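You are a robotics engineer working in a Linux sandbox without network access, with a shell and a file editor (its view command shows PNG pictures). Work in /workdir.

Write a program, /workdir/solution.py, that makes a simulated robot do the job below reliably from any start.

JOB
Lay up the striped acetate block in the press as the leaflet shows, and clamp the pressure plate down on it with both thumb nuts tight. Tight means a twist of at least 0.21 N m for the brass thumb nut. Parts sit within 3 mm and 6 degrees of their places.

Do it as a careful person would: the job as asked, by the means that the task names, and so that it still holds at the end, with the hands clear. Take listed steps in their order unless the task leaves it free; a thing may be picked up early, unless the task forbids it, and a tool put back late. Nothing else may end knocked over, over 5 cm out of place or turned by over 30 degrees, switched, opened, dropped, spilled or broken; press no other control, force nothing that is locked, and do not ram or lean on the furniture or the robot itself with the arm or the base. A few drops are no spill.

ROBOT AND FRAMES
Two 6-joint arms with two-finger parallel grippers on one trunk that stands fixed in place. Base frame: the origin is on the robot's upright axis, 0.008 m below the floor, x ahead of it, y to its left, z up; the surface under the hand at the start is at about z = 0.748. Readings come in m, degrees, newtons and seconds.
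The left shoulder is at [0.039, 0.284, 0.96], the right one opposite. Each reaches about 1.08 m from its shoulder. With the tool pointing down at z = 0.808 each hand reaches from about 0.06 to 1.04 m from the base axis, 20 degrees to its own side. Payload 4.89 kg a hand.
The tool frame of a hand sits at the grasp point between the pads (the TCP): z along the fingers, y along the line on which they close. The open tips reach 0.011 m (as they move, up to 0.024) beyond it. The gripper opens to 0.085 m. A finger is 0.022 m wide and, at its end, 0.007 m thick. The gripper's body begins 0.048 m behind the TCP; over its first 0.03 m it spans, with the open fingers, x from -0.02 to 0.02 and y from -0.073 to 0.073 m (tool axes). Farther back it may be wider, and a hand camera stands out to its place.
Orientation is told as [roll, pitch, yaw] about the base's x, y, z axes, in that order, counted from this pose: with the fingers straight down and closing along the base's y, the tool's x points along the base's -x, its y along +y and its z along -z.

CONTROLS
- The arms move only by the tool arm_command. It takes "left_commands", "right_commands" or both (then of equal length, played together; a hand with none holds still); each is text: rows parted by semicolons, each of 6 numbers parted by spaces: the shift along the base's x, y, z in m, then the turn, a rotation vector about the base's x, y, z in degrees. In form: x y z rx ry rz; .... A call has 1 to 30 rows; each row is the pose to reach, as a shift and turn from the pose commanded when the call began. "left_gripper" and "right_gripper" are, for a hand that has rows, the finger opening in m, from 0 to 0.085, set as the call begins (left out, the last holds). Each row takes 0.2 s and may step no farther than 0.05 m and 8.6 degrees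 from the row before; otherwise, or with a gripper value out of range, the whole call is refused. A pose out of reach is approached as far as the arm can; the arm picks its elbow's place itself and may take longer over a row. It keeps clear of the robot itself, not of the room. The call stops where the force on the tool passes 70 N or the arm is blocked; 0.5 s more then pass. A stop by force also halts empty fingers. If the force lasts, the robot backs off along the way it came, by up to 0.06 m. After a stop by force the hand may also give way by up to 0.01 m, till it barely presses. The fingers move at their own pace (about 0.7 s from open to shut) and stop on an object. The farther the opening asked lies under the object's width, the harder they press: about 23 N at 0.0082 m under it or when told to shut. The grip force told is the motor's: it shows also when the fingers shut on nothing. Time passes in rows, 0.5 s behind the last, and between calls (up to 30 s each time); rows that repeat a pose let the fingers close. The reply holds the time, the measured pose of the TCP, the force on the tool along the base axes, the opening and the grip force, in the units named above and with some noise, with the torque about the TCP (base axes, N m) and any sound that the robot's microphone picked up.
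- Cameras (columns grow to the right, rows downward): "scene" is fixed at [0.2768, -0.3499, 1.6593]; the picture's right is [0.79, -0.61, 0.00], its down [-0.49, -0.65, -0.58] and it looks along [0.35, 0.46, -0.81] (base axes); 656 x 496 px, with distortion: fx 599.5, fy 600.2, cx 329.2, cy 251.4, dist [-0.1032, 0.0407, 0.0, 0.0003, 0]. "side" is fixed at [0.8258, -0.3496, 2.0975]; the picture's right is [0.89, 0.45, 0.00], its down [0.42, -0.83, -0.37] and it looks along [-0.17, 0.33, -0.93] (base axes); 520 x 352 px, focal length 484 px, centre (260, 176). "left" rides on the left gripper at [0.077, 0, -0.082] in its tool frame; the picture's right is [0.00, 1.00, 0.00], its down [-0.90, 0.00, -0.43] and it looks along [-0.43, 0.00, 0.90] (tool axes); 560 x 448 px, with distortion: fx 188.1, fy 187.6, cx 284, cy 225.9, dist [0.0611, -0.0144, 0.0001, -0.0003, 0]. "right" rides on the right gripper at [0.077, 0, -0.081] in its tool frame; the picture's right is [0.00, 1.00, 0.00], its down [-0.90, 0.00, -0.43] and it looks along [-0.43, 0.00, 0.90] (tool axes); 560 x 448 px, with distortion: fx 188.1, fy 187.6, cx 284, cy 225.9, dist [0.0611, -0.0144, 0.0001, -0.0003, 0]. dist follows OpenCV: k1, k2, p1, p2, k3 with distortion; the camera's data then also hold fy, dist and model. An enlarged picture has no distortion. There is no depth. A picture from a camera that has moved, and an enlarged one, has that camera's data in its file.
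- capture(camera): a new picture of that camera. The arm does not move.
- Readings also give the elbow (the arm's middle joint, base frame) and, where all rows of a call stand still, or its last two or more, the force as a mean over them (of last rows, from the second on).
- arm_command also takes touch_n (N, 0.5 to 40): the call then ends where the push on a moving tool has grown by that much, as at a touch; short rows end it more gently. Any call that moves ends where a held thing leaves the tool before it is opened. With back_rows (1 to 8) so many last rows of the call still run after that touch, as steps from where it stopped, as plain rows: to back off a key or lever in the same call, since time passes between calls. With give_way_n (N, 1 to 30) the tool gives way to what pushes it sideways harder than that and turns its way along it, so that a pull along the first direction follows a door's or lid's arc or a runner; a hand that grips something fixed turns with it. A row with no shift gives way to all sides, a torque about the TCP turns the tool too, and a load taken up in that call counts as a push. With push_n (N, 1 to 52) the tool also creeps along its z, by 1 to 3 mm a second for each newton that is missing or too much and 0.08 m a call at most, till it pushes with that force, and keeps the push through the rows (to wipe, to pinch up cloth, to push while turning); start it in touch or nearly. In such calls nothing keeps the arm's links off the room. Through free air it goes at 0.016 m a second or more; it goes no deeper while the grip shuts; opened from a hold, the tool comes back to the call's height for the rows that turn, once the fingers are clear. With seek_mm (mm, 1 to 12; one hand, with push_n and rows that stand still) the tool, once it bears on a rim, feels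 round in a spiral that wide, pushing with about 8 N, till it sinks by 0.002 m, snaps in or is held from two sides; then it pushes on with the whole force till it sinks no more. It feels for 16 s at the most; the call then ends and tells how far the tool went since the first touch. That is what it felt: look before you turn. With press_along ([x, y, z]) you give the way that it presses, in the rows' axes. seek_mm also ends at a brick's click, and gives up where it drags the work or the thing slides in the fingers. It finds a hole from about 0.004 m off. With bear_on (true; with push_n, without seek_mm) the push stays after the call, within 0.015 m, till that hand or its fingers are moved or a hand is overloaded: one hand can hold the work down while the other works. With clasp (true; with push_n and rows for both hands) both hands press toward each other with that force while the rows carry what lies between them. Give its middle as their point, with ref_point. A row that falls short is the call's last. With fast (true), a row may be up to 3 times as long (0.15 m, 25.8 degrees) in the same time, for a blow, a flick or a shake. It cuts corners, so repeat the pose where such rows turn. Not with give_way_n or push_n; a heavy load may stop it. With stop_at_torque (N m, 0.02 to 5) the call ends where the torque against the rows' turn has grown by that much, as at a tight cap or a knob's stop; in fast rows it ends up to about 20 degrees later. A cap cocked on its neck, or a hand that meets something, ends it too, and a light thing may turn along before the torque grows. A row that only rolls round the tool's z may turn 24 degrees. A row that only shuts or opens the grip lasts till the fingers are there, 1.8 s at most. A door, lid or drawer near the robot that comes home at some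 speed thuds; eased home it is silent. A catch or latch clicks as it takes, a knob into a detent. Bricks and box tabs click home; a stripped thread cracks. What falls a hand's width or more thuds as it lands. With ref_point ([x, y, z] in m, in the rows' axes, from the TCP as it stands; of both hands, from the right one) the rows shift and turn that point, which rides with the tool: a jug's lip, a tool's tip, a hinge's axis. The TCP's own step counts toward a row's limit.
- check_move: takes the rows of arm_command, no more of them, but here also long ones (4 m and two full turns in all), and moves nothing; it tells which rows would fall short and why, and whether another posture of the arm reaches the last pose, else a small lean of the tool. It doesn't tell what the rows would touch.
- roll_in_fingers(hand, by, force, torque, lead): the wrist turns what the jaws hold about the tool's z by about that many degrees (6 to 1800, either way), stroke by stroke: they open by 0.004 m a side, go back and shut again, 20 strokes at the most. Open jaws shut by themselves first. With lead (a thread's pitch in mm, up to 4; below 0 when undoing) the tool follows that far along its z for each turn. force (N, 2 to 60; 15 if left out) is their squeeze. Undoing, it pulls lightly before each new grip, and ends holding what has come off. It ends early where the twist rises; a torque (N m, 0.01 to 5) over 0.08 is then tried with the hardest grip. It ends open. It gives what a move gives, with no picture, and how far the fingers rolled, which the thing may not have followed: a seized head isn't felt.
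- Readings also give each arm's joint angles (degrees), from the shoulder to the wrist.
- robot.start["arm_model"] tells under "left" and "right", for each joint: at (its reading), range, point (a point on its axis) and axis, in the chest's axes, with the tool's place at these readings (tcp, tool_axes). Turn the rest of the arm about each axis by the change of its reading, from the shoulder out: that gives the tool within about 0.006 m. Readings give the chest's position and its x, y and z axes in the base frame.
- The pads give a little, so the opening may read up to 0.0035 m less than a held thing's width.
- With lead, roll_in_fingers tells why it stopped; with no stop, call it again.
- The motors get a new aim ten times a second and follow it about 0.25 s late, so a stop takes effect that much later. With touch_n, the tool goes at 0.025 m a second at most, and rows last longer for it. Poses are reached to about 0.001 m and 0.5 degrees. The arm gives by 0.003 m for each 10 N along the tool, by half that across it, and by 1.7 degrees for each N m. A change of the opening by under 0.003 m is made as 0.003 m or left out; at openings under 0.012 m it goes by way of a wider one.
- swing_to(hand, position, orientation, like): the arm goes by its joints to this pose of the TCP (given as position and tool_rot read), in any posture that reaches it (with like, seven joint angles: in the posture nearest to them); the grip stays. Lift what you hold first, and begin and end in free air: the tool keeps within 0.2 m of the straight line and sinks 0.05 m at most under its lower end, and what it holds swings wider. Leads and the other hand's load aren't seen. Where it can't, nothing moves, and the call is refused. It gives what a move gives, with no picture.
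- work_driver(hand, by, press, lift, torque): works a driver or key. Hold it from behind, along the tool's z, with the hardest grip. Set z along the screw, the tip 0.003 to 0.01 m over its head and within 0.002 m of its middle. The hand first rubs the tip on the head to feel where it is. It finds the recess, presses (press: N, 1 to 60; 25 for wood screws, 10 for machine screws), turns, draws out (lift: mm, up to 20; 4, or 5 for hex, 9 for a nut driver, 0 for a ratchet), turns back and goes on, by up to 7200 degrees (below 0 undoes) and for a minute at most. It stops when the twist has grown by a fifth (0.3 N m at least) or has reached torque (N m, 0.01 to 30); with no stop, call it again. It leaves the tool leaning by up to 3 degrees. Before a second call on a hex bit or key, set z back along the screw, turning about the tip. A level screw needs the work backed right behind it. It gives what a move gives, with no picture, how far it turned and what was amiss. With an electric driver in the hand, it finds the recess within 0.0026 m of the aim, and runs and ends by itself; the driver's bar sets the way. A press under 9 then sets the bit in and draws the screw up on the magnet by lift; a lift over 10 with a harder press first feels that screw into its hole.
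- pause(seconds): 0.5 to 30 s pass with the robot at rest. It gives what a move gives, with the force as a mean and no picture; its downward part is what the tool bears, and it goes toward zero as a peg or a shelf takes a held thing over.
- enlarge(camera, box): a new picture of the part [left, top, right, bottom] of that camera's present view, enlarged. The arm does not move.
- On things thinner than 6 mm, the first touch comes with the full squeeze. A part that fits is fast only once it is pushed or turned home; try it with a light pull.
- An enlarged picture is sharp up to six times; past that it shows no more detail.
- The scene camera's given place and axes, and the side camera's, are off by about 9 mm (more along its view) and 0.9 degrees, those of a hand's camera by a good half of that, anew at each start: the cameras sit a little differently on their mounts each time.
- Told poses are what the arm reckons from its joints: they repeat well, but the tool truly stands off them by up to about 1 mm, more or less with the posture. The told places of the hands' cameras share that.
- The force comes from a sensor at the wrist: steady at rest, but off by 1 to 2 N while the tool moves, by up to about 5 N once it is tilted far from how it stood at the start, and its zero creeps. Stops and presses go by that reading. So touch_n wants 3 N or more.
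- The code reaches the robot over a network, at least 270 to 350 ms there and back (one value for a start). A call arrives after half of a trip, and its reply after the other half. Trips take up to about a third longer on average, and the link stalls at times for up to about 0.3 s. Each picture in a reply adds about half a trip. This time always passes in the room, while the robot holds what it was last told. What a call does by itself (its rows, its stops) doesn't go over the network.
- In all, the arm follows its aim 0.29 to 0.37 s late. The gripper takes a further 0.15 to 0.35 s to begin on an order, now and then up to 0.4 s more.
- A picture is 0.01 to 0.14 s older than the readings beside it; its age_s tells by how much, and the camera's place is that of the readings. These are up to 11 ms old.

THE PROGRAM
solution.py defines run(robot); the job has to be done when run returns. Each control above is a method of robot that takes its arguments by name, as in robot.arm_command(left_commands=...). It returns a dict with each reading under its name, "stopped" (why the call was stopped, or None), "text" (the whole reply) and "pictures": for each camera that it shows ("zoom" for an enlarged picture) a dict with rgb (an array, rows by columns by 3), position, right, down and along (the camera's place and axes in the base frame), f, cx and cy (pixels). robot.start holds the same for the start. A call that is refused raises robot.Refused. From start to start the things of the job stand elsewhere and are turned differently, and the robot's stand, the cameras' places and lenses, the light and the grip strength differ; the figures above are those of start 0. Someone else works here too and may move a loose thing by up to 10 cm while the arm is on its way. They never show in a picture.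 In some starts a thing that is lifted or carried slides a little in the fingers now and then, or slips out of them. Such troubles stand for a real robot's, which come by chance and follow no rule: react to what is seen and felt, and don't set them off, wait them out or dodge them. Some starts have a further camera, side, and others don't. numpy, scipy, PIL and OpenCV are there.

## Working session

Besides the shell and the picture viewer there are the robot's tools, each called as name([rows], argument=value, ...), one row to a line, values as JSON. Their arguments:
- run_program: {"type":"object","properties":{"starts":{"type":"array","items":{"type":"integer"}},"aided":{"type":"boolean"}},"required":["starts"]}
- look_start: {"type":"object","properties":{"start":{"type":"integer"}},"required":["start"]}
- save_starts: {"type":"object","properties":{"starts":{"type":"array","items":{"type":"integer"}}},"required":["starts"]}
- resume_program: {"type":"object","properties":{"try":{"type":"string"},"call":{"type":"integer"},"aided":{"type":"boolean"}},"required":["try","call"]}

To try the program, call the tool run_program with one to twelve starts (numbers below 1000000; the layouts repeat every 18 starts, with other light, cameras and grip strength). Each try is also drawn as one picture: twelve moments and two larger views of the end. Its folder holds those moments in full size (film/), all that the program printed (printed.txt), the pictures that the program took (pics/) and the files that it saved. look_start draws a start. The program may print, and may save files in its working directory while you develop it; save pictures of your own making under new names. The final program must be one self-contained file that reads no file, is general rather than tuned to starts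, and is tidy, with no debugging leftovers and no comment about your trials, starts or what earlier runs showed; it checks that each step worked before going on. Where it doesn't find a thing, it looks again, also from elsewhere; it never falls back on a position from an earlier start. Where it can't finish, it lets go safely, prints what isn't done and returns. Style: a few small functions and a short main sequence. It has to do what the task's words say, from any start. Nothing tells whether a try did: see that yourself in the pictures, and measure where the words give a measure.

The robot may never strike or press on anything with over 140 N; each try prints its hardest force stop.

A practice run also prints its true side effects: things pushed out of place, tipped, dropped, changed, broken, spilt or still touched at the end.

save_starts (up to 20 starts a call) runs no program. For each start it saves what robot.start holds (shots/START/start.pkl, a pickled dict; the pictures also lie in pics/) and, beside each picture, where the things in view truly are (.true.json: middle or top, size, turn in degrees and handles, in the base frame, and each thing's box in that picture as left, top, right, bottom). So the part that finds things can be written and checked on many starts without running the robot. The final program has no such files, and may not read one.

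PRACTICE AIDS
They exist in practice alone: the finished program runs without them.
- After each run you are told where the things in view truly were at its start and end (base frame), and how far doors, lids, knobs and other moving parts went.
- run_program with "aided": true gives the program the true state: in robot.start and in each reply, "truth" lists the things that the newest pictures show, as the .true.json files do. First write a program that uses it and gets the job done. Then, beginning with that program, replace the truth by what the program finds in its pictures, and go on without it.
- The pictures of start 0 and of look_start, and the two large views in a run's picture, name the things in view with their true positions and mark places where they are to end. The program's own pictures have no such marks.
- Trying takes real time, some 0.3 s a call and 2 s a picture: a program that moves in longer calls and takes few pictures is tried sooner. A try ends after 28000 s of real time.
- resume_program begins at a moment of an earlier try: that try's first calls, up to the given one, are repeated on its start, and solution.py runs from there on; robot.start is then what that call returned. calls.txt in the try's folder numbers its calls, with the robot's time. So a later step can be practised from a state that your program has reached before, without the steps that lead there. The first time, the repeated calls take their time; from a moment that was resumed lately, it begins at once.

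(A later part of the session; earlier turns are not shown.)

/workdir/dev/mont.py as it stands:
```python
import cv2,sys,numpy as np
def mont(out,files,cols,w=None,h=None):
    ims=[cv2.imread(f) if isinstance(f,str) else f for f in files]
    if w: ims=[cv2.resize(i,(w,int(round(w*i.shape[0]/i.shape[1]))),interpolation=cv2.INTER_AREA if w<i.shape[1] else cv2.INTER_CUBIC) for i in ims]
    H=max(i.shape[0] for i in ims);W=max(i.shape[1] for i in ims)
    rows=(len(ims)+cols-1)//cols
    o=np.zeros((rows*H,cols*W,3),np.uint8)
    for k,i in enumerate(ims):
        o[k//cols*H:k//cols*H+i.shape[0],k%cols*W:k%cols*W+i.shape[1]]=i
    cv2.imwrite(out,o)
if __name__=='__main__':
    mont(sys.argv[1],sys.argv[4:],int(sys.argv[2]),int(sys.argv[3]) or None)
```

run_program(starts=[1,3,4,5,8,9,11,14,16,18,1000,54321], aided=true)

```text
start 1: the program ran to its end; ended at 171 s after 113 calls; force stops 0; side effects: none; picture: runs/011_start1/film.png
truly, at the start (base frame, m): acetate press middle [0.798, 0.086, 0.769], turned -153.0 degrees; black acetate bar middle [0.738, -0.221, 0.756], turned -90.0 degrees; cream acetate bar middle [0.742, 0.375, 0.756], turned 3.0 degrees; brown acetate bar middle [0.818, -0.219, 0.756], turned -86.0 degrees; orange acetate bar middle [0.796, 0.417, 0.756], turned -93.0 degrees; teal acetate bar middle [0.716, 0.464, 0.756], turned -91.0 degrees; red acetate bar middle [0.725, -0.063, 0.756], turned 46.0 degrees; yellow acetate bar middle [0.714, 0.28, 0.756], turned -93.0 degrees; red acetate bar middle [0.716, 0.418, 0.756], turned -91.0 degrees; teal acetate bar middle [0.806, -0.057, 0.756], turned -115.0 degrees; orange acetate bar middle [0.795, 0.29, 0.756], turned 162.0 degrees; brown acetate bar middle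 [0.715, 0.326, 0.756], turned -91.0 degrees; cream acetate bar middle [0.736, -0.161, 0.756], turned -86.0 degrees; black acetate bar middle [0.833, -0.12, 0.756], turned -153.0 degrees; pressure plate middle [0.88, 0.37, 0.761], turned -91.0 degrees; brass thumb nut middle [0.9, -0.116, 0.754], turned -88.0 degrees
truly, at the end (base frame, m): acetate press middle [0.798, 0.086, 0.769], turned -153.0 degrees; black acetate bar middle [0.738, -0.221, 0.756], turned -90.0 degrees; cream acetate bar middle [0.805, 0.366, 0.756], turned 5.0 degrees; brown acetate bar middle [0.818, -0.219, 0.756], turned -86.0 degrees; orange acetate bar middle [0.773, 0.074, 0.765], turned -154.0 degrees; teal acetate bar middle [0.762, 0.068, 0.765], turned -153.0 degrees; red acetate bar middle [0.751, 0.063, 0.765], turned 27.0 degrees; yellow acetate bar middle [0.738, 0.057, 0.765], turned -152.0 degrees; red acetate bar middle [0.716, 0.412, 0.753], turned 177.0 degrees; teal acetate bar middle [0.806, -0.057, 0.756], turned -115.0 degrees; orange acetate bar middle [0.795, 0.29, 0.756], turned 162.0 degrees; brown acetate bar middle [0.786, 0.081, 0.765], turned -153.0 degrees; cream acetate bar middle [0.736, -0.161, 0.756], turned -86.0 degrees; black acetate bar middle [0.833, -0.12, 0.756], turned -153.0 degrees; pressure plate middle [0.88, 0.371, 0.761], turned -90.0 degrees; brass thumb nut middle [0.9, -0.116, 0.754], turned -88.0 degrees

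start 3: the program ran to its end; ended at 236 s after 134 calls; force stops 0; side effects: none; picture: runs/011_start3/film.png
truly, at the start (base frame, m): acetate press middle [0.685, 0.106, 0.773], turned -40.0 degrees; black acetate bar middle [0.581, -0.209, 0.76], turned -96.0 degrees; cream acetate bar middle [0.596, 0.391, 0.76], turned -91.0 degrees; brown acetate bar middle [0.661, -0.214, 0.76], turned -92.0 degrees; orange acetate bar middle [0.677, 0.435, 0.76], turned -93.0 degrees; teal acetate bar middle [0.598, 0.482, 0.76], turned -91.0 degrees; red acetate bar middle [0.571, -0.054, 0.76], turned -71.0 degrees; yellow acetate bar middle [0.686, 0.29, 0.76], turned -128.0 degrees; red acetate bar middle [0.597, 0.437, 0.76], turned -91.0 degrees; teal acetate bar middle [0.668, -0.094, 0.76], turned -92.0 degrees; orange acetate bar middle [0.665, 0.386, 0.76], turned 94.0 degrees; brown acetate bar middle [0.596, 0.345, 0.76], turned -91.0 degrees; cream acetate bar middle [0.669, -0.056, 0.76], turned -124.0 degrees; black acetate bar middle [0.645, -0.143, 0.76], turned 161.0 degrees; pressure plate middle [0.761, 0.388, 0.765], turned -91.0 degrees; brass thumb nut middle [0.752, -0.119, 0.758], turned -94.0 degrees
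truly, at the end (base frame, m): acetate press middle [0.685, 0.106, 0.773], turned -40.0 degrees; black acetate bar middle [0.581, -0.209, 0.76], turned -96.0 degrees; cream acetate bar middle [0.684, 0.106, 0.769], turned 139.0 degrees; brown acetate bar middle [0.661, -0.214, 0.76], turned -92.0 degrees; orange acetate bar middle [0.664, 0.123, 0.769], turned 140.0 degrees; teal acetate bar middle [0.686, 0.46, 0.76], turned -91.0 degrees; red acetate bar middle [0.644, 0.14, 0.769], turned -39.0 degrees; yellow acetate bar middle [0.633, 0.149, 0.769], turned 140.0 degrees; red acetate bar middle [0.597, 0.436, 0.76], turned -91.0 degrees; teal acetate bar middle [0.668, -0.094, 0.76], turned -92.0 degrees; orange acetate bar middle [0.665, 0.386, 0.76], turned 94.0 degrees; brown acetate bar middle [0.675, 0.115, 0.769], turned 140.0 degrees; cream acetate bar middle [0.669, -0.056, 0.76], turned -124.0 degrees; black acetate bar middle [0.694, 0.098, 0.769], turned 140.0 degrees; pressure plate middle [0.761, 0.388, 0.765], turned -91.0 degrees; brass thumb nut middle [0.753, -0.119, 0.758], turned -93.0 degrees

start 4: the program ran to its end; ended at 170 s after 104 calls; force stops 0; side effects: none; picture: runs/011_start4/film.png
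truly, at the start (base frame, m): acetate press middle [0.782, -0.033, 0.776], turned -20.0 degrees; black acetate bar middle [0.728, -0.378, 0.763], turned -97.0 degrees; cream acetate bar middle [0.787, 0.219, 0.763], turned -97.0 degrees; brown acetate bar middle [0.808, -0.385, 0.763], turned -93.0 degrees; orange acetate bar middle [0.872, 0.254, 0.763], turned -99.0 degrees; teal acetate bar middle [0.799, 0.31, 0.763], turned -97.0 degrees; red acetate bar middle [0.78, -0.322, 0.763], turned 124.0 degrees; yellow acetate bar middle [0.79, 0.164, 0.763], turned 126.0 degrees; red acetate bar middle [0.793, 0.264, 0.763], turned -97.0 degrees; teal acetate bar middle [0.844, -0.163, 0.758], turned 117.0 degrees; orange acetate bar middle [0.859, 0.095, 0.763], turned 80.0 degrees; brown acetate bar middle [0.858, 0.212, 0.763], turned -83.0 degrees; cream acetate bar middle [0.801, -0.238, 0.763], turned -159.0 degrees; black acetate bar middle [0.855, -0.334, 0.763], turned -18.0 degrees; pressure plate middle [0.951, 0.198, 0.768], turned -97.0 degrees; brass thumb nut middle [0.902, -0.293, 0.761], turned -95.0 degrees
truly, at the end (base frame, m): acetate press middle [0.782, -0.033, 0.776], turned -20.0 degrees; black acetate bar middle [0.728, -0.378, 0.763], turned -97.0 degrees; cream acetate bar middle [0.782, -0.033, 0.772], turned 160.0 degrees; brown acetate bar middle [0.808, -0.385, 0.763], turned -93.0 degrees; orange acetate bar middle [0.757, -0.024, 0.772], turned 160.0 degrees; teal acetate bar middle [0.745, -0.019, 0.772], turned 160.0 degrees; red acetate bar middle [0.78, -0.322, 0.763], turned 124.0 degrees; yellow acetate bar middle [0.72, -0.011, 0.772], turned 160.0 degrees; red acetate bar middle [0.734, -0.015, 0.772], turned 160.0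 degrees; teal acetate bar middle [0.844, -0.163, 0.758], turned 117.0 degrees; orange acetate bar middle [0.859, 0.095, 0.763], turned 80.0 degrees; brown acetate bar middle [0.77, -0.029, 0.772], turned -20.0 degrees; cream acetate bar middle [0.801, -0.238, 0.763], turned -159.0 degrees; black acetate bar middle [0.855, -0.334, 0.763], turned -18.0 degrees; pressure plate middle [0.951, 0.198, 0.768], turned -97.0 degrees; brass thumb nut middle [0.902, -0.293, 0.761], turned -95.0 degrees

start 5: the program ran to its end; ended at 179 s after 113 calls; force stops 0; side effects: none; picture: runs/011_start5/film.png
truly, at the start (base frame, m): acetate press middle [0.783, 0.156, 0.771], turned -81.0 degrees; black acetate bar middle [0.776, -0.185, 0.758], turned -86.0 degrees; cream acetate bar middle [0.684, 0.251, 0.753], turned 105.0 degrees; brown acetate bar middle [0.856, -0.176, 0.758], turned -82.0 degrees; orange acetate bar middle [0.78, 0.472, 0.758], turned -89.0 degrees; teal acetate bar middle [0.697, 0.513, 0.758], turned -87.0 degrees; red acetate bar middle [0.802, -0.047, 0.758], turned -86.0 degrees; yellow acetate bar middle [0.708, 0.329, 0.758], turned -89.0 degrees; red acetate bar middle [0.7, 0.467, 0.758], turned -87.0 degrees; teal acetate bar middle [0.874, -0.058, 0.758], turned -70.0 degrees; orange acetate bar middle [0.777, 0.354, 0.758], turned -104.0 degrees; brown acetate bar middle [0.867, 0.262, 0.753], turned 32.0 degrees; cream acetate bar middle [0.734, -0.118, 0.758], turned -167.0 degrees; black acetate bar middle [0.866, -0.11, 0.758], turned -113.0 degrees; pressure plate middle [0.867, 0.43, 0.763], turned -87.0 degrees; brass thumb nut middle [0.93, -0.068, 0.757], turned -84.0 degrees
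truly, at the end (base frame, m): acetate press middle [0.783, 0.156, 0.771], turned -81.0 degrees; black acetate bar middle [0.776, -0.185, 0.758], turned -86.0 degrees; cream acetate bar middle [0.783, 0.156, 0.767], turned 98.0 degrees; brown acetate bar middle [0.856, -0.176, 0.758], turned -82.0 degrees; orange acetate bar middle [0.779, 0.182, 0.767], turned -81.0 degrees; teal acetate bar middle [0.777, 0.195, 0.767], turned -81.0 degrees; red acetate bar middle [0.775, 0.207, 0.767], turned -81.0 degrees; yellow acetate bar middle [0.773, 0.224, 0.767], turned -81.0 degrees; red acetate bar middle [0.7, 0.467, 0.758], turned -87.0 degrees; teal acetate bar middle [0.874, -0.058, 0.758], turned -70.0 degrees; orange acetate bar middle [0.777, 0.354, 0.758], turned -104.0 degrees; brown acetate bar middle [0.781, 0.169, 0.767], turned -81.0 degrees; cream acetate bar middle [0.734, -0.118, 0.758], turned -167.0 degrees; black acetate bar middle [0.866, -0.11, 0.758], turned -113.0 degrees; pressure plate middle [0.867, 0.43, 0.763], turned -87.0 degrees; brass thumb nut middle [0.93, -0.068, 0.757], turned -84.0 degrees

start 8: the program ran to its end; ended at 193 s after 113 calls; force stops 0; side effects: none; picture: runs/011_start8/film.png
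truly, at the start (base frame, m): acetate press middle [0.652, 0.057, 0.776], turned 153.0 degrees; black acetate bar middle [0.603, -0.28, 0.763], turned -91.0 degrees; cream acetate bar middle [0.591, 0.32, 0.763], turned -89.0 degrees; brown acetate bar middle [0.683, -0.278, 0.763], turned -87.0 degrees; orange acetate bar middle [0.67, 0.368, 0.763], turned -91.0 degrees; teal acetate bar middle [0.589, 0.412, 0.763], turned -89.0 degrees; red acetate bar middle [0.607, -0.187, 0.763], turned 104.0 degrees; yellow acetate bar middle [0.584, 0.246, 0.763], turned -101.0 degrees; red acetate bar middle [0.59, 0.366, 0.763], turned -89.0 degrees; teal acetate bar middle [0.67, -0.159, 0.763], turned 61.0 degrees; orange acetate bar middle [0.702, 0.274, 0.763], turned 145.0 degrees; brown acetate bar middle [0.678, 0.176, 0.758], turned -101.0 degrees; cream acetate bar middle [0.586, -0.155, 0.763], turned -94.0 degrees; black acetate bar middle [0.697, -0.201, 0.763], turned -100.0 degrees; pressure plate middle [0.756, 0.324, 0.768], turned -89.0 degrees; brass thumb nut middle [0.766, -0.176, 0.762], turned -89.0 degrees
truly, at the end (base frame, m): acetate press middle [0.652, 0.057, 0.776], turned 153.0 degrees; black acetate bar middle [0.603, -0.28, 0.763], turned -91.0 degrees; cream acetate bar middle [0.651, 0.056, 0.772], turned -27.0 degrees; brown acetate bar middle [0.683, -0.278, 0.763], turned -87.0 degrees; orange acetate bar middle [0.628, 0.069, 0.772], turned 153.0 degrees; teal acetate bar middle [0.616, 0.075, 0.772], turned -26.0 degrees; red acetate bar middle [0.607, -0.187, 0.763], turned 104.0 degrees; yellow acetate bar middle [0.59, 0.089, 0.772], turned 153.0 degrees; red acetate bar middle [0.605, 0.081, 0.772], turned -27.0 degrees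; teal acetate bar middle [0.67, -0.159, 0.763], turned 61.0 degrees; orange acetate bar middle [0.702, 0.274, 0.763], turned 145.0 degrees; brown acetate bar middle [0.64, 0.063, 0.772], turned 154.0 degrees; cream acetate bar middle [0.586, -0.155, 0.763], turned -94.0 degrees; black acetate bar middle [0.697, -0.201, 0.763], turned -100.0 degrees; pressure plate middle [0.756, 0.324, 0.768], turned -89.0 degrees; brass thumb nut middle [0.766, -0.176, 0.762], turned -89.0 degrees

start 9: the program ran to its end; ended at 191 s after 114 calls; force stops 0; side effects: none; picture: runs/011_start9/film.png
truly, at the start (base frame, m): acetate press middle [0.823, 0.193, 0.765], turned 19.0 degrees; black acetate bar middle [0.771, -0.137, 0.752], turned -85.0 degrees; cream acetate bar middle [0.71, 0.456, 0.752], turned 48.0 degrees; brown acetate bar middle [0.85, -0.127, 0.752], turned -81.0 degrees; orange acetate bar middle [0.776, 0.508, 0.752], turned -88.0 degrees; teal acetate bar middle [0.692, 0.548, 0.752], turned -86.0 degrees; red acetate bar middle [0.732, 0.019, 0.752], turned 118.0 degrees; yellow acetate bar middle [0.789, 0.361, 0.752], turned 125.0 degrees; red acetate bar middle [0.696, 0.502, 0.752], turned -86.0 degrees; teal acetate bar middle [0.85, 0.09, 0.747], turned 25.0 degrees; orange acetate bar middle [0.719, 0.392, 0.752], turned -23.0 degrees; brown acetate bar middle [0.803, 0.469, 0.752], turned -78.0 degrees; cream acetate bar middle [0.804, -0.072, 0.752], turned 47.0 degrees; black acetate bar middle [0.876, -0.073, 0.752], turned 41.0 degrees; pressure plate middle [0.864, 0.468, 0.757], turned -86.0 degrees; brass thumb nut middle [0.922, -0.018, 0.75], turned -83.0 degrees
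truly, at the end (base frame, m): acetate press middle [0.823, 0.193, 0.765], turned 19.0 degrees; black acetate bar middle [0.77, -0.137, 0.752], turned -85.0 degrees; cream acetate bar middle [0.822, 0.193, 0.761], turned 19.0 degrees; brown acetate bar middle [0.85, -0.127, 0.752], turned -81.0 degrees; orange acetate bar middle [0.797, 0.183, 0.761], turned 19.0 degrees; teal acetate bar middle [0.784, 0.179, 0.761], turned 19.0 degrees; red acetate bar middle [0.772, 0.175, 0.761], turned -161.0 degrees; yellow acetate bar middle [0.758, 0.17, 0.761], turned -161.0 degrees; red acetate bar middle [0.696, 0.502, 0.752], turned -86.0 degrees; teal acetate bar middle [0.85, 0.09, 0.747], turned 25.0 degrees; orange acetate bar middle [0.719, 0.392, 0.752], turned -23.0 degrees; brown acetate bar middle [0.809, 0.188, 0.761], turned 19.0 degrees; cream acetate bar middle [0.804, -0.073, 0.752], turned 47.0 degrees; black acetate bar middle [0.875, -0.073, 0.752], turned 41.0 degrees; pressure plate middle [0.864, 0.468, 0.757], turned -86.0 degrees; brass thumb nut middle [0.922, -0.018, 0.75], turned -83.0 degrees

start 11: the program ran to its end; ended at 207 s after 121 calls; force stops 0; side effects: none; picture: runs/011_start11/film.png
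truly, at the start (base frame, m): acetate press middle [0.655, 0.163, 0.757], turned -114.0 degrees; black acetate bar middle [0.665, -0.165, 0.744], turned -89.0 degrees; cream acetate bar middle [0.711, 0.424, 0.744], turned 49.0 degrees; brown acetate bar middle [0.744, -0.161, 0.744], turned -85.0 degrees; orange acetate bar middle [0.708, 0.489, 0.744], turned -90.0 degrees; teal acetate bar middle [0.626, 0.532, 0.744], turned -88.0 degrees; red acetate bar middle [0.78, 0.001, 0.744], turned 76.0 degrees; yellow acetate bar middle [0.695, 0.348, 0.744], turned -106.0 degrees; red acetate bar middle [0.628, 0.486, 0.744], turned -88.0 degrees; teal acetate bar middle [0.704, -0.01, 0.744], turned 150.0 degrees; orange acetate bar middle [0.778, 0.296, 0.739], turned 45.0 degrees; brown acetate bar middle [0.632, 0.352, 0.744], turned -137.0 degrees; cream acetate bar middle [0.662, -0.105, 0.744], turned -85.0 degrees; black acetate bar middle [0.626, -0.046, 0.744], turned 17.0 degrees; pressure plate middle [0.794, 0.446, 0.749], turned -88.0 degrees; brass thumb nut middle [0.824, -0.057, 0.743], turned -87.0 degrees
truly, at the end (base frame, m): acetate press middle [0.655, 0.163, 0.757], turned -114.0 degrees; black acetate bar middle [0.664, -0.165, 0.744], turned -89.0 degrees; cream acetate bar middle [0.655, 0.162, 0.753], turned 66.0 degrees; brown acetate bar middle [0.744, -0.161, 0.744], turned -85.0 degrees; orange acetate bar middle [0.65, 0.151, 0.753], turned 66.0 degrees; teal acetate bar middle [0.645, 0.14, 0.753], turned 66.0 degrees; red acetate bar middle [0.64, 0.128, 0.753], turned 66.0 degrees; yellow acetate bar middle [0.634, 0.115, 0.753], turned -114.0 degrees; red acetate bar middle [0.628, 0.486, 0.744], turned -88.0 degrees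; teal acetate bar middle [0.704, -0.01, 0.744], turned 150.0 degrees; orange acetate bar middle [0.778, 0.296, 0.739], turned 45.0 degrees; brown acetate bar middle [0.635, 0.408, 0.744], turned -137.0 degrees; cream acetate bar middle [0.661, -0.105, 0.744], turned -85.0 degrees; black acetate bar middle [0.66, 0.174, 0.753], turned 66.0 degrees; pressure plate middle [0.793, 0.446, 0.749], turned -88.0 degrees; brass thumb nut middle [0.824, -0.057, 0.743], turned -87.0 degrees

start 14: the program ran to its end; ended at 166 s after 105 calls; force stops 0; side effects: none; picture: runs/011_start14/film.png
truly, at the start (base frame, m): acetate press middle [0.682, 0.034, 0.762], turned 158.0 degrees; black acetate bar middle [0.59, -0.265, 0.749], turned -96.0 degrees; cream acetate bar middle [0.707, 0.245, 0.749], turned -42.0 degrees; brown acetate bar middle [0.67, -0.27, 0.749], turned -92.0 degrees; orange acetate bar middle [0.712, 0.374, 0.749], turned -96.0 degrees; teal acetate bar middle [0.635, 0.426, 0.749], turned -94.0 degrees; red acetate bar middle [0.727, -0.139, 0.749], turned -1.0 degrees; yellow acetate bar middle [0.745, 0.164, 0.744], turned 151.0 degrees; red acetate bar middle [0.632, 0.38, 0.749], turned -94.0 degrees; teal acetate bar middle [0.652, -0.191, 0.749], turned -82.0 degrees; orange acetate bar middle [0.716, 0.328, 0.749], turned 85.0 degrees; brown acetate bar middle [0.655, 0.246, 0.749], turned -2.0 degrees; cream acetate bar middle [0.605, -0.072, 0.744], turned 81.0 degrees; black acetate bar middle [0.601, -0.171, 0.749], turned 172.0 degrees; pressure plate middle [0.794, 0.323, 0.754], turned -94.0 degrees; brass thumb nut middle [0.761, -0.176, 0.748], turned -94.0 degrees
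truly, at the end (base frame, m): acetate press middle [0.682, 0.034, 0.762], turned 158.0 degrees; black acetate bar middle [0.59, -0.265, 0.749], turned -96.0 degrees; cream acetate bar middle [0.682, 0.034, 0.758], turned -22.0 degrees; brown acetate bar middle [0.67, -0.27, 0.749], turned -92.0 degrees; orange acetate bar middle [0.658, 0.044, 0.758], turned 159.0 degrees; teal acetate bar middle [0.645, 0.049, 0.758], turned 158.0 degrees; red acetate bar middle [0.634, 0.053, 0.758], turned -23.0 degrees; yellow acetate bar middle [0.619, 0.059, 0.758], turned 158.0 degrees; red acetate bar middle [0.633, 0.377, 0.749], turned -94.0 degrees; teal acetate bar middle [0.652, -0.191, 0.749], turned -82.0 degrees; orange acetate bar middle [0.716, 0.324, 0.749], turned 85.0 degrees; brown acetate bar middle [0.67, 0.039, 0.758], turned -22.0 degrees; cream acetate bar middle [0.605, -0.072, 0.744], turned 81.0 degrees; black acetate bar middle [0.601, -0.171, 0.749], turned 172.0 degrees; pressure plate middle [0.794, 0.318, 0.754], turned -94.0 degrees; brass thumb nut middle [0.761, -0.176, 0.748], turned -94.0 degrees

start 16: the program ran to its end; ended at 220 s after 132 calls; force stops 0; side effects: none; picture: runs/011_start16/film.png
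truly, at the start (base frame, m): acetate press middle [0.699, 0.202, 0.776], turned -10.0 degrees; black acetate bar middle [0.619, -0.192, 0.763], turned -90.0 degrees; cream acetate bar middle [0.655, 0.323, 0.763], turned 176.0 degrees; brown acetate bar middle [0.699, -0.189, 0.763], turned -86.0 degrees; orange acetate bar middle [0.673, 0.462, 0.763], turned -90.0 degrees; teal acetate bar middle [0.591, 0.505, 0.763], turned -88.0 degrees; red acetate bar middle [0.718, 0.032, 0.758], turned -76.0 degrees; yellow acetate bar middle [0.66, 0.399, 0.763], turned -149.0 degrees; red acetate bar middle [0.593, 0.459, 0.763], turned -88.0 degrees; teal acetate bar middle [0.667, -0.082, 0.763], turned 21.0 degrees; orange acetate bar middle [0.593, 0.422, 0.763], turned -98.0 degrees; brown acetate bar middle [0.594, 0.381, 0.763], turned 83.0 degrees; cream acetate bar middle [0.617, -0.132, 0.763], turned -86.0 degrees; black acetate bar middle [0.57, 0.035, 0.758], turned 26.0 degrees; pressure plate middle [0.759, 0.419, 0.768], turned -88.0 degrees; brass thumb nut middle [0.78, -0.086, 0.761], turned -88.0 degrees
truly, at the end (base frame, m): acetate press middle [0.699, 0.202, 0.776], turned -10.0 degrees; black acetate bar middle [0.619, -0.192, 0.763], turned -90.0 degrees; cream acetate bar middle [0.699, 0.202, 0.772], turned 170.0 degrees; brown acetate bar middle [0.699, -0.189, 0.763], turned -86.0 degrees; orange acetate bar middle [0.672, 0.206, 0.772], turned -10.0 degrees; teal acetate bar middle [0.66, 0.209, 0.772], turned -10.0 degrees; red acetate bar middle [0.647, 0.211, 0.772], turned -10.0 degrees; yellow acetate bar middle [0.631, 0.213, 0.772], turned 170.0 degrees; red acetate bar middle [0.593, 0.459, 0.763], turned -88.0 degrees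; teal acetate bar middle [0.667, -0.082, 0.763], turned 21.0 degrees; orange acetate bar middle [0.593, 0.422, 0.763], turned -98.0 degrees; brown acetate bar middle [0.687, 0.204, 0.772], turned -10.0 degrees; cream acetate bar middle [0.616, -0.132, 0.763], turned -86.0 degrees; black acetate bar middle [0.711, 0.199, 0.772], turned -10.0 degrees; pressure plate middle [0.759, 0.419, 0.768], turned -88.0 degrees; brass thumb nut middle [0.78, -0.086, 0.761], turned -88.0 degrees

start 18: the program ran to its end; ended at 226 s after 133 calls; force stops 0; side effects: none; picture: runs/011_start18/film.png
truly, at the start (base frame, m): acetate press middle [0.618, 0.16, 0.775], turned 168.0 degrees; black acetate bar middle [0.623, -0.159, 0.762], turned -88.0 degrees; cream acetate bar middle [0.658, 0.456, 0.762], turned -117.0 degrees; brown acetate bar middle [0.703, -0.152, 0.762], turned -84.0 degrees; orange acetate bar middle [0.652, 0.492, 0.762], turned -88.0 degrees; teal acetate bar middle [0.569, 0.531, 0.762], turned -86.0 degrees; red acetate bar middle [0.606, -0.008, 0.762], turned -94.0 degrees; yellow acetate bar middle [0.583, 0.348, 0.762], turned -88.0 degrees; red acetate bar middle [0.572, 0.485, 0.762], turned -86.0 degrees; teal acetate bar middle [0.731, -0.009, 0.762], turned -152.0 degrees; orange acetate bar middle [0.7, 0.373, 0.762], turned 177.0 degrees; brown acetate bar middle [0.701, 0.281, 0.757], turned -157.0 degrees; cream acetate bar middle [0.673, -0.051, 0.762], turned -177.0 degrees; black acetate bar middle [0.6, -0.061, 0.762], turned 68.0 degrees; pressure plate middle [0.74, 0.452, 0.767], turned -86.0 degrees; brass thumb nut middle [0.779, -0.046, 0.761], turned -86.0 degrees
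truly, at the end (base frame, m): acetate press middle [0.618, 0.16, 0.775], turned 168.0 degrees; black acetate bar middle [0.623, -0.159, 0.762], turned -88.0 degrees; cream acetate bar middle [0.617, 0.16, 0.771], turned 169.0 degrees; brown acetate bar middle [0.703, -0.152, 0.762], turned -84.0 degrees; orange acetate bar middle [0.592, 0.165, 0.771], turned -10.0 degrees; teal acetate bar middle [0.579, 0.168, 0.771], turned -12.0 degrees; red acetate bar middle [0.566, 0.171, 0.771], turned 168.0 degrees; yellow acetate bar middle [0.552, 0.174, 0.771], turned -12.0 degrees; red acetate bar middle [0.572, 0.485, 0.762], turned -86.0 degrees; teal acetate bar middle [0.731, -0.009, 0.762], turned -152.0 degrees; orange acetate bar middle [0.7, 0.373, 0.762], turned 177.0 degrees; brown acetate bar middle [0.605, 0.163, 0.771], turned 168.0 degrees; cream acetate bar middle [0.673, -0.051, 0.762], turned -177.0 degrees; black acetate bar middle [0.63, 0.157, 0.771], turned -12.0 degrees; pressure plate middle [0.739, 0.453, 0.767], turned -86.0 degrees; brass thumb nut middle [0.778, -0.046, 0.761], turned -85.0 degrees

start 1000: the program ran to its end; ended at 174 s after 107 calls; force stops 0; side effects: none; picture: runs/011_start1000/film.png
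truly, at the start (base frame, m): acetate press middle [0.632, 0.042, 0.764], turned 23.0 degrees; black acetate bar middle [0.587, -0.282, 0.751], turned -97.0 degrees; cream acetate bar middle [0.669, 0.312, 0.751], turned -69.0 degrees; brown acetate bar middle [0.667, -0.29, 0.751], turned -93.0 degrees; orange acetate bar middle [0.727, 0.358, 0.751], turned -98.0 degrees; teal acetate bar middle [0.652, 0.412, 0.751], turned -96.0 degrees; red acetate bar middle [0.696, -0.141, 0.751], turned -85.0 degrees; yellow acetate bar middle [0.688, 0.221, 0.751], turned -36.0 degrees; red acetate bar middle [0.648, 0.366, 0.751], turned -96.0 degrees; teal acetate bar middle [0.678, -0.17, 0.751], turned -93.0 degrees; orange acetate bar middle [0.736, 0.155, 0.746], turned 78.0 degrees; brown acetate bar middle [0.639, 0.274, 0.751], turned -96.0 degrees; cream acetate bar middle [0.573, -0.186, 0.751], turned -37.0 degrees; black acetate bar middle [0.683, -0.239, 0.751], turned 9.0 degrees; pressure plate middle [0.808, 0.304, 0.756], turned -96.0 degrees; brass thumb nut middle [0.761, -0.199, 0.749], turned -95.0 degrees
truly, at the end (base frame, m): acetate press middle [0.632, 0.042, 0.764], turned 23.0 degrees; black acetate bar middle [0.587, -0.282, 0.751], turned -97.0 degrees; cream acetate bar middle [0.732, 0.327, 0.751], turned -69.0 degrees; brown acetate bar middle [0.667, -0.29, 0.751], turned -93.0 degrees; orange acetate bar middle [0.729, 0.357, 0.751], turned -98.0 degrees; teal acetate bar middle [0.605, 0.031, 0.76], turned -157.0 degrees; red acetate bar middle [0.594, 0.026, 0.76], turned 23.0 degrees; yellow acetate bar middle [0.58, 0.02, 0.76], turned 23.0 degrees; red acetate bar middle [0.648, 0.366, 0.751], turned -96.0 degrees; teal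 acetate bar middle [0.678, -0.17, 0.751], turned -93.0 degrees; orange acetate bar middle [0.736, 0.155, 0.746], turned 78.0 degrees; brown acetate bar middle [0.63, 0.041, 0.76], turned -157.0 degrees; cream acetate bar middle [0.573, -0.186, 0.751], turned -37.0 degrees; black acetate bar middle [0.683, -0.239, 0.751], turned 9.0 degrees; pressure plate middle [0.807, 0.304, 0.756], turned -96.0 degrees; brass thumb nut middle [0.761, -0.199, 0.749], turned -95.0 degrees

start 54321: the program ran to its end; ended at 171 s after 109 calls; force stops 0; side effects: none; picture: runs/011_start54321/film.png
truly, at the start (base frame, m): acetate press middle [0.801, 0.144, 0.757], turned -145.0 degrees; black acetate bar middle [0.777, -0.187, 0.744], turned -86.0 degrees; cream acetate bar middle [0.712, 0.4, 0.744], turned -82.0 degrees; brown acetate bar middle [0.856, -0.179, 0.744], turned -82.0 degrees; orange acetate bar middle [0.785, 0.457, 0.744], turned -84.0 degrees; teal acetate bar middle [0.699, 0.491, 0.744], turned -82.0 degrees; red acetate bar middle [0.748, -0.03, 0.744], turned -111.0 degrees; yellow acetate bar middle [0.754, 0.312, 0.744], turned 1.0 degrees; red acetate bar middle [0.706, 0.446, 0.744], turned -82.0 degrees; teal acetate bar middle [0.816, -0.025, 0.744], turned -103.0 degrees; orange acetate bar middle [0.827, 0.411, 0.744], turned -174.0 degrees; brown acetate bar middle [0.779, 0.41, 0.744], turned -84.0 degrees; cream acetate bar middle [0.751, -0.126, 0.744], turned 44.0 degrees; black acetate bar middle [0.85, -0.119, 0.744], turned -86.0 degrees; pressure plate middle [0.875, 0.423, 0.749], turned -82.0 degrees; brass thumb nut middle [0.931, -0.071, 0.743], turned -84.0 degrees
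truly, at the end (base frame, m): acetate press middle [0.801, 0.144, 0.757], turned -145.0 degrees; black acetate bar middle [0.777, -0.187, 0.744], turned -86.0 degrees; cream acetate bar middle [0.801, 0.144, 0.753], turned 34.0 degrees; brown acetate bar middle [0.856, -0.179, 0.744], turned -82.0 degrees; orange acetate bar middle [0.779, 0.129, 0.753], turned 35.0 degrees; teal acetate bar middle [0.727, 0.504, 0.744], turned -82.0 degrees; red acetate bar middle [0.769, 0.121, 0.753], turned -145.0 degrees; yellow acetate bar middle [0.756, 0.113, 0.753], turned 35.0 degrees; red acetate bar middle [0.706, 0.446, 0.744], turned -82.0 degrees; teal acetate bar middle [0.816, -0.025, 0.744], turned -103.0 degrees; orange acetate bar middle [0.827, 0.411, 0.744], turned -174.0 degrees; brown acetate bar middle [0.79, 0.136, 0.753], turned 35.0 degrees; cream acetate bar middle [0.751, -0.126, 0.744], turned 44.0 degrees; black acetate bar middle [0.85, -0.119, 0.744], turned -86.0 degrees; pressure plate middle [0.874, 0.423, 0.749], turned -82.0 degrees; brass thumb nut middle [0.931, -0.071, 0.743], turned -84.0 degrees
```

```bash
cd /workdir; df -h . | tail -1; for D in $(ls -d runs/* | tail -12); do echo $D; cat $D/out.txt | sed 's/acetate bar//; s/\.0,/,/g; s/\.0\]/]/g; s/, /,/g; s/-0\([],]\)/0\1/g' | cut -c1-420; done
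```

```text
/dev/vda        252G  2.0G   80G   3% /
runs/011_start1
grip 22.2 0.0
grip 23.0 0.0
cream  0.0 ([70,-12,-20],2,0,0.0383) ([-160,-192,-52],67,0,0.0383) [] LOST
[{'name': 'cream ','centre': [0.805,0.366,0.756],'size': [0.01,0.05,0.018],'yaw': 5,'tilt': 0,'foot_top_z': [0.747,0.765]},{'name': 'cream acetate bar','centre': [0.736,-0.161,0.756],'size': [0.01,0.05,0.018],'yaw': -86,'tilt': 0,'foot_top_z': [0.747,0.765]}]
brown  30.4 ([5,0,-21],0,0,0.05) ([5,1,-22],0,0,0.05) [] ([5,0,-21],0,0,0.05)
orange  30.6 ([6,-1,-20],0,0,0.05) ([6,0,-20],0,1,0.05) [] ([6,0,-21],0,0,0.05)
teal  31.2 ([7,0,-20],0,0,0.05) ([7,0,-21],0,1,0.05) [] ([7,0,-21],0,0,0.05)
red  31.1 ([6,0,-20],0,0,0.05) ([6,0,-20],-1,1,0.05) [] ([6,0,-20],0,1,0.05)
yellow  30.6 ([4,0,-21],0,0,0.05) ([4,0,-21],1,0,0.05) [] ([4,1,-21],0,0,0.05)
pressure plate 30.5 ([0,0,-17],0,0,0.04) ([0,0,-18],1,0,0.04) [] ([0,0,-17],1,0,0.04)
runs/011_start1000
grip 19.4 0.0
grip 19.9 0.0
MOVED {'name': 'cream ','centre': [0.669,0.312,0.751],'size': [0.01,0.05,0.018],'yaw': -69,'tilt': 0,'foot_top_z': [0.742,0.76]} [{'name': 'cream acetate bar','centre': [0.737,0.327,0.751],'size': [0.01,0.05,0.018],'yaw': -69,'tilt': 0,'foot_top_z': [0.742,0.76]},{'name': 'cream acetate bar','centre': [0.573,-0.186,0.751],'size': [0.01,0.05,0.018],'yaw': -37,'tilt': 0,'foot_top_z': [0.742,0.76]}]
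brown  25.3 ([5,0,-21],0,0,0.05) ([5,0,-22],0,1,0.05) [] ([5,0,-21],0,0,0.05)
orange  0.9 ([5,-2,-32],0,0,0.0384) ([163,64,-52],55,0,0.038) [] LOST
[{'name': 'orange ','centre': [0.729,0.357,0.751],'size': [0.012,0.05,0.018],'yaw': -98,'tilt': 0,'foot_top_z': [0.742,0.76]},{'name': 'orange acetate bar','centre': [0.736,0.155,0.746],'size': [0.012,0.05,0.018],'yaw': 78,'tilt': 0,'foot_top_z': [0.737,0.755]}]
teal  25.4 ([7,0,-21],0,0,0.05) ([7,0,-21],0,1,0.05) [] ([6,0,-21],0,0,0.05)
red  25.8 ([6,-1,-21],0,0,0.05) ([6,0,-21],0,0,0.05) [] ([6,0,-21],0,0,0.05)
yellow  26.1 ([5,0,-21],0,0,0.05) ([3,0,-21],0,0,0.05) [] ([4,0,-20],0,0,0.05)
pressure plate 25.4 ([0,0,-19],0,0,0.04) ([-1,0,-19],0,0,0.04) [] ([-1,0,-19],0,0,0.04)
runs/011_start11
grip 30.4 0.0
grip 32.0 0.0
black  42.9 ([6,0,-20],0,0,0.05) ([6,0,-19],0,0,0.05) [] ([6,0,-19],0,0,0.05)
cream  43.4 ([6,0,-21],0,0,0.05) ([7,0,-20],0,0,0.05) [] ([7,0,-19],0,0,0.05)
MOVED {'name': 'brown ','centre': [0.632,0.352,0.744],'size': [0.014,0.05,0.018],'yaw': -137,'tilt': 0,'foot_top_z': [0.735,0.753]} [{'name': 'brown acetate bar','centre': [0.744,-0.161,0.744],'size': [0.014,0.05,0.018],'yaw': -85,'tilt': 0,'foot_top_z': [0.735,0.753]},{'name': 'brown acetate bar','centre': [0.635,0.408,0.744],'size': [0.014,0.05,0.018],'yaw': -137,'tilt': 0,'foot_top_z': [0.735,0.753]}]
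orange  42.6 ([7,0,-20],0,0,0.05) ([7,0,-20],0,0,0.05) [] ([7,0,-19],0,0,0.05)
teal  43.4 ([7,0,-21],0,0,0.05) ([7,0,-20],0,0,0.05) [] ([8,0,-20],0,0,0.05)
red  42.9 ([7,0,-20],0,0,0.05) ([7,1,-20],-1,0,0.05) [] ([6,0,-20],0,0,0.05)
yellow  43.1 ([5,0,-20],0,0,0.05) ([5,0,-20],0,1,0.05) [] ([5,0,-20],0,0,0.05)
pressure plate 42.3 ([0,0,-19],0,0,0.0401) ([0,0,-18],0,0,0.0401) [] ([0,0,-17],0,0,0.0401)
runs/011_start14
grip 19.3 0.0
grip 19.9 0.0
cream  25.7 ([7,0,-20],0,0,0.05) ([7,0,-21],0,0,0.05) [] ([7,0,-20],0,0,0.05)
brown  26.1 ([5,0,-20],0,0,0.05) ([6,0,-20],0,0,0.05) [] ([6,0,-20],0,0,0.05)
orange  26.0 ([7,1,-21],0,0,0.05) ([7,-1,-21],1,0,0.05) [] ([7,0,-21],1,0,0.05)
teal  25.4 ([7,1,-20],0,0,0.05) ([6,-1,-20],0,0,0.05) [] ([6,0,-20],0,0,0.05)
red  25.0 ([7,0,-19],0,0,0.05) ([6,0,-20],-1,0,0.05) [] ([7,0,-19],-1,0,0.05)
yellow  25.9 ([4,0,-23],0,0,0.05) ([4,0,-22],0,1,0.05) [] ([5,0,-23],0,1,0.05)
MOVED {'name': 'pressure plate','centre': [0.794,0.323,0.754],'size': [0.224,0.04,0.008],'yaw': -94,'tilt': 0,'foot_top_z': [0.75,0.758]} [{'name': 'pressure plate','centre': [0.794,0.318,0.754],'size': [0.224,0.04,0.008],'yaw': -94,'tilt': 0,'foot_top_z': [0.75,0.758]}]
runs/011_start16
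grip 15.8 0.0
grip 16.1 0.0
black  20.9 ([6,0,-20],0,0,0.05) ([6,-1,-21],0,1,0.05) [] ([6,-1,-20],0,0,0.05)
cream  20.8 ([8,0,-20],0,0,0.05) ([7,-1,-20],0,0,0.05) [] ([7,0,-20],0,0,0.05)
brown  20.7 ([6,0,-20],0,0,0.05) ([7,-1,-20],0,0,0.05) [] ([7,-1,-20],0,0,0.05)
orange  21.1 ([6,0,-21],0,0,0.05) ([7,0,-22],0,0,0.05) [] ([6,0,-21],0,0,0.05)
teal  21.2 ([7,1,-20],0,0,0.05) ([8,0,-20],0,1,0.05) [] ([7,-1,-20],0,0,0.05)
red  20.8 ([6,0,-20],0,0,0.05) ([7,-1,-21],0,0,0.05) [] ([6,0,-20],0,0,0.05)
yellow  20.7 ([4,0,-20],0,0,0.05) ([4,0,-20],0,0,0.05) [] ([4,-1,-20],0,0,0.05)
pressure plate 21.0 ([0,0,-18],0,0,0.04) ([0,-1,-19],0,0,0.04) [] ([0,0,-19],0,0,0.04)
brass thumb nut 20.6 ([0,0,-22],0,0,0.03) ([-1,-1,-22],0,0,0.03) [] ([0,0,-22],0,0,0.03)
runs/011_start18
grip 17.9 0.0
grip 18.3 0.0
black  23.7 ([5,0,-20],0,0,0.05) ([5,0,-20],0,0,0.05) [] ([6,0,-19],0,0,0.05)
cream  23.6 ([7,0,-20],0,0,0.05) ([7,0,-20],1,0,0.05) [] ([7,0,-20],0,0,0.05)
brown  23.8 ([5,0,-21],0,0,0.05) ([5,-1,-20],0,1,0.05) [] ([5,0,-20],0,0,0.05)
orange  24.1 ([8,0,-21],0,0,0.05) ([7,0,-20],0,1,0.05) [] ([7,0,-21],0,1,0.05)
teal  23.5 ([7,0,-19],0,0,0.05) ([7,0,-19],0,1,0.05) [] ([7,0,-19],0,0,0.05)
red  24.2 ([7,1,-20],0,0,0.05) ([7,0,-20],0,0,0.05) [] ([7,0,-20],0,0,0.05)
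yellow  23.4 ([5,-1,-20],0,0,0.05) ([5,0,-20],0,1,0.05) [] ([4,0,-19],0,0,0.05)
pressure plate 23.6 ([0,0,-19],0,0,0.0399) ([-1,0,-19],1,0,0.0399) [] ([-1,0,-18],0,0,0.0399)
brass thumb nut 24.0 ([0,0,-21],0,0,0.0299) ([0,0,-21],0,1,0.0299) [] ([0,-1,-20],1,0,0.0299)
runs/011_start3
grip 19.9 0.0
grip 20.1 0.0
black  26.4 ([5,1,-20],0,0,0.05) ([5,1,-21],0,1,0.05) [] ([5,1,-21],0,0,0.05)
cream  26.9 ([8,0,-21],0,0,0.05) ([7,1,-20],0,1,0.05) [] ([7,0,-20],0,1,0.05)
brown  27.0 ([4,0,-21],0,0,0.05) ([4,1,-21],0,0,0.05) [] ([5,1,-20],0,0,0.05)
orange  26.4 ([7,0,-20],0,0,0.05) ([7,1,-20],0,0,0.05) [] ([7,0,-20],0,0,0.05)
teal  0.0 ([-13,-88,-20],0,0,0.038) ([163,-165,-51],-52,0,0.038) [] LOST
[{'name': 'teal ','centre': [0.686,0.46,0.76],'size': [0.011,0.05,0.018],'yaw': -91,'tilt': 0,'foot_top_z': [0.751,0.769]},{'name': 'teal acetate bar','centre': [0.668,-0.094,0.76],'size': [0.011,0.05,0.018],'yaw': -92,'tilt': 0,'foot_top_z': [0.751,0.769]}]
red  27.0 ([6,1,-19],0,0,0.05) ([6,1,-19],0,1,0.05) [] ([6,1,-20],0,0,0.05)
yellow  26.1 ([5,0,-20],0,0,0.05) ([5,0,-20],0,1,0.05) [] ([5,1,-20],0,0,0.05)
pressure plate 26.9 ([0,0,-19],0,0,0.04) ([0,1,-19],0,0,0.04) [] ([0,-1,-19],0,0,0.04)
brass thumb nut 26.7 ([0,0,-21],1,0,0.03) ([0,1,-21],1,0,0.03) [] ([0,-1,-21],1,0,0.03)
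runs/011_start4
grip 26.7 0.0
grip 27.9 0.0
cream  37.0 ([7,0,-20],0,0,0.05) ([7,1,-19],0,0,0.05) [] ([8,0,-20],0,0,0.05)
brown  37.0 ([5,0,-20],0,0,0.05) ([6,1,-20],0,1,0.05) [] ([6,0,-20],0,0,0.05)
orange  36.8 ([7,0,-20],0,0,0.05) ([7,0,-22],0,1,0.05) [] ([7,0,-22],0,1,0.05)
teal  36.3 ([7,0,-20],0,0,0.05) ([7,0,-20],0,0,0.05) [] ([7,1,-20],0,0,0.05)
red  37.1 ([7,-1,-21],0,0,0.05) ([7,0,-21],0,0,0.05) [] ([7,1,-21],0,0,0.05)
yellow  35.8 ([5,0,-21],0,0,0.05) ([5,1,-21],0,0,0.05) [] ([5,1,-21],0,0,0.05)
runs/011_start5
grip 15.4 0.0
grip 16.0 0.0
cream  20.9 ([7,0,-21],0,0,0.05) ([7,0,-20],0,0,0.05) [] ([8,0,-21],-1,0,0.05)
brown  20.8 ([6,0,-21],0,0,0.05) ([5,0,-23],0,2,0.05) [] ([5,0,-23],0,2,0.05)
orange  20.9 ([7,0,-20],0,0,0.05) ([7,0,-20],0,1,0.05) [] ([7,0,-20],0,0,0.05)
teal  21.4 ([8,0,-20],0,0,0.05) ([7,0,-20],0,0,0.05) [] ([7,-1,-20],0,1,0.05)
red  20.7 ([7,0,-21],0,0,0.05) ([7,0,-21],-1,0,0.05) [] ([7,0,-21],-1,0,0.05)
yellow  21.1 ([4,0,-21],0,0,0.05) ([3,0,-21],0,1,0.05) [] ([3,0,-21],0,1,0.05)
pressure plate 20.8 ([1,-1,-19],0,0,0.0399) ([0,0,-19],1,0,0.0399) [] ([0,0,-19],1,0,0.0399)
runs/011_start54321
grip 25.2 0.0
grip 25.8 0.0
cream  34.8 ([8,0,-20],0,0,0.05) ([7,1,-19],0,0,0.05) [] ([8,0,-19],0,0,0.05)
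brown  34.6 ([6,0,-20],0,0,0.05) ([6,0,-19],0,1,0.05) [] ([6,1,-19],0,0,0.05)
orange  34.7 ([6,0,-21],0,0,0.05) ([6,0,-20],0,0,0.05) [] ([6,0,-20],0,0,0.05)
MOVED {'name': 'teal ','centre': [0.699,0.491,0.744],'size': [0.011,0.05,0.018],'yaw': -82,'tilt': 0,'foot_top_z': [0.735,0.753]} [{'name': 'teal acetate bar','centre': [0.727,0.504,0.744],'size': [0.011,0.05,0.018],'yaw': -82,'tilt': 0,'foot_top_z': [0.735,0.753]},{'name': 'teal acetate bar','centre': [0.816,-0.025,0.744],'size': [0.011,0.05,0.018],'yaw': -103,'tilt': 0,'foot_top_z': [0.735,0.753]}]
red  34.9 ([6,0,-20],0,0,0.05) ([7,0,-20],0,0,0.05) [] ([6,0,-19],0,0,0.05)
yellow  35.5 ([5,0,-21],0,0,0.05) ([4,0,-20],0,1,0.05) [] ([4,0,-20],0,1,0.05)
pressure plate 34.9 ([0,0,-19],0,0,0.04) ([-1,0,-19],0,0,0.04) [] ([-1,0,-18],0,0,0.04)
runs/011_start8
grip 23.2 0.0
grip 23.8 0.0
cream  31.6 ([7,0,-20],0,0,0.0499) ([7,1,-20],0,0,0.0499) [] ([8,1,-20],0,0,0.0499)
brown  31.9 ([6,1,-20],0,0,0.0499) ([5,1,-20],0,1,0.0499) [] ([5,0,-20],0,1,0.0499)
orange  31.7 ([7,0,-21],0,0,0.0499) ([5,0,-21],0,0,0.0499) [] ([5,1,-21],0,0,0.0499)
teal  32.2 ([7,-1,-20],0,0,0.0499) ([7,0,-24],0,2,0.0499) [] ([7,0,-24],0,2,0.0499)
red  31.7 ([6,0,-20],0,0,0.0499) ([5,0,-20],0,0,0.0499) [] ([5,0,-20],0,0,0.0499)
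yellow  31.7 ([4,0,-21],0,0,0.0499) ([3,0,-20],0,1,0.0499) [] ([4,1,-21],0,1,0.0499)
pressure plate 31.4 ([1,0,-19],0,0,0.04) ([1,0,-24],0,1,0.04) [] ([0,0,-24],0,0,0.04)
runs/011_start9
grip 17.9 0.0
grip 18.1 0.0
cream  23.6 ([7,0,-21],0,0,0.0499) ([8,-1,-21],0,1,0.0499) [] ([7,0,-21],0,0,0.0499)
brown  24.0 ([5,-1,-21],0,0,0.0499) ([3,-1,-22],-1,1,0.0499) [] ([3,-1,-22],0,1,0.0499)
orange  23.8 ([7,0,-20],0,0,0.0499) ([6,0,-20],0,0,0.0499) [] ([6,-1,-20],0,0,0.0499)
teal  24.1 ([6,0,-21],0,0,0.0499) ([5,-1,-21],0,0,0.0499) [] ([5,-1,-20],0,0,0.0499)
red  23.9 ([6,-1,-20],0,0,0.0499) ([5,-1,-21],0,0,0.0499) [] ([5,-1,-20],0,0,0.0499)
yellow  23.5 ([5,0,-20],0,0,0.0499) ([3,-1,-20],0,1,0.0499) [] ([3,-1,-20],0,1,0.0499)
pressure plate 23.8 ([0,0,-19],0,0,0.04) ([-2,-1,-19],0,0,0.04) [] ([0,0,-19],0,0,0.04)
```

```bash
cd /workdir
mkdir -p data; for D in runs/011_*; do s=${D##*start}; cp $D/log.pkl data/$s.pkl; cp $D/truth0.pkl data/$s.truth; done; du -sh data
cat > dev/data.py <<'E'
import pickle,cv2
STARTS=[1,3,4,5,8,9,11,14,16,18,1000,54321]
def load(s):
    out=[]
    with open(f'/workdir/data/{s}.pkl' if isinstance(s,int) else s,'rb') as f:
        while True:
            try: l=pickle.load(f)
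            except (EOFError,pickle.UnpicklingError): return out
            if 'pic' in l: l['pic']['rgb']=cv2.imdecode(l['pic']['rgb'],1)
            out.append(l)
E
python3 - <<'E'
import sys; sys.path.insert(0,'dev')
from mont import mont
from data import *
A=load(5);B=load(11)
print([l['tag'] for l in A])
mont('v/a.png',[l['pic']['rgb'][...,::-1] for l in A[:3]+B[3:6]],3)
E
```

```text
171M	data
['fing', 'fing', 'fing', 'fing', 'fing', 'fing', 'over', 'tile', 'tile', 'tile', 'tile', 'over', 'tile', 'tile', 'tile', 'tile', 'over', 'tile', 'tile', 'tile', 'tile', 'over', 'tile', 'tile', 'tile', 'tile', 'press', 'press', 'press', 'pre cream acetate bar', 'held cream acetate bar', 'pre brown acetate bar', 'held brown acetate bar', 'pre orange acetate bar', 'held orange acetate bar', 'pre teal acetate bar', 'held teal acetate bar', 'pre red acetate bar', 'held red acetate bar', 'pre yellow acetate bar', 'held yellow acetate bar', 'pre pressure plate', 'held pressure plate']
```

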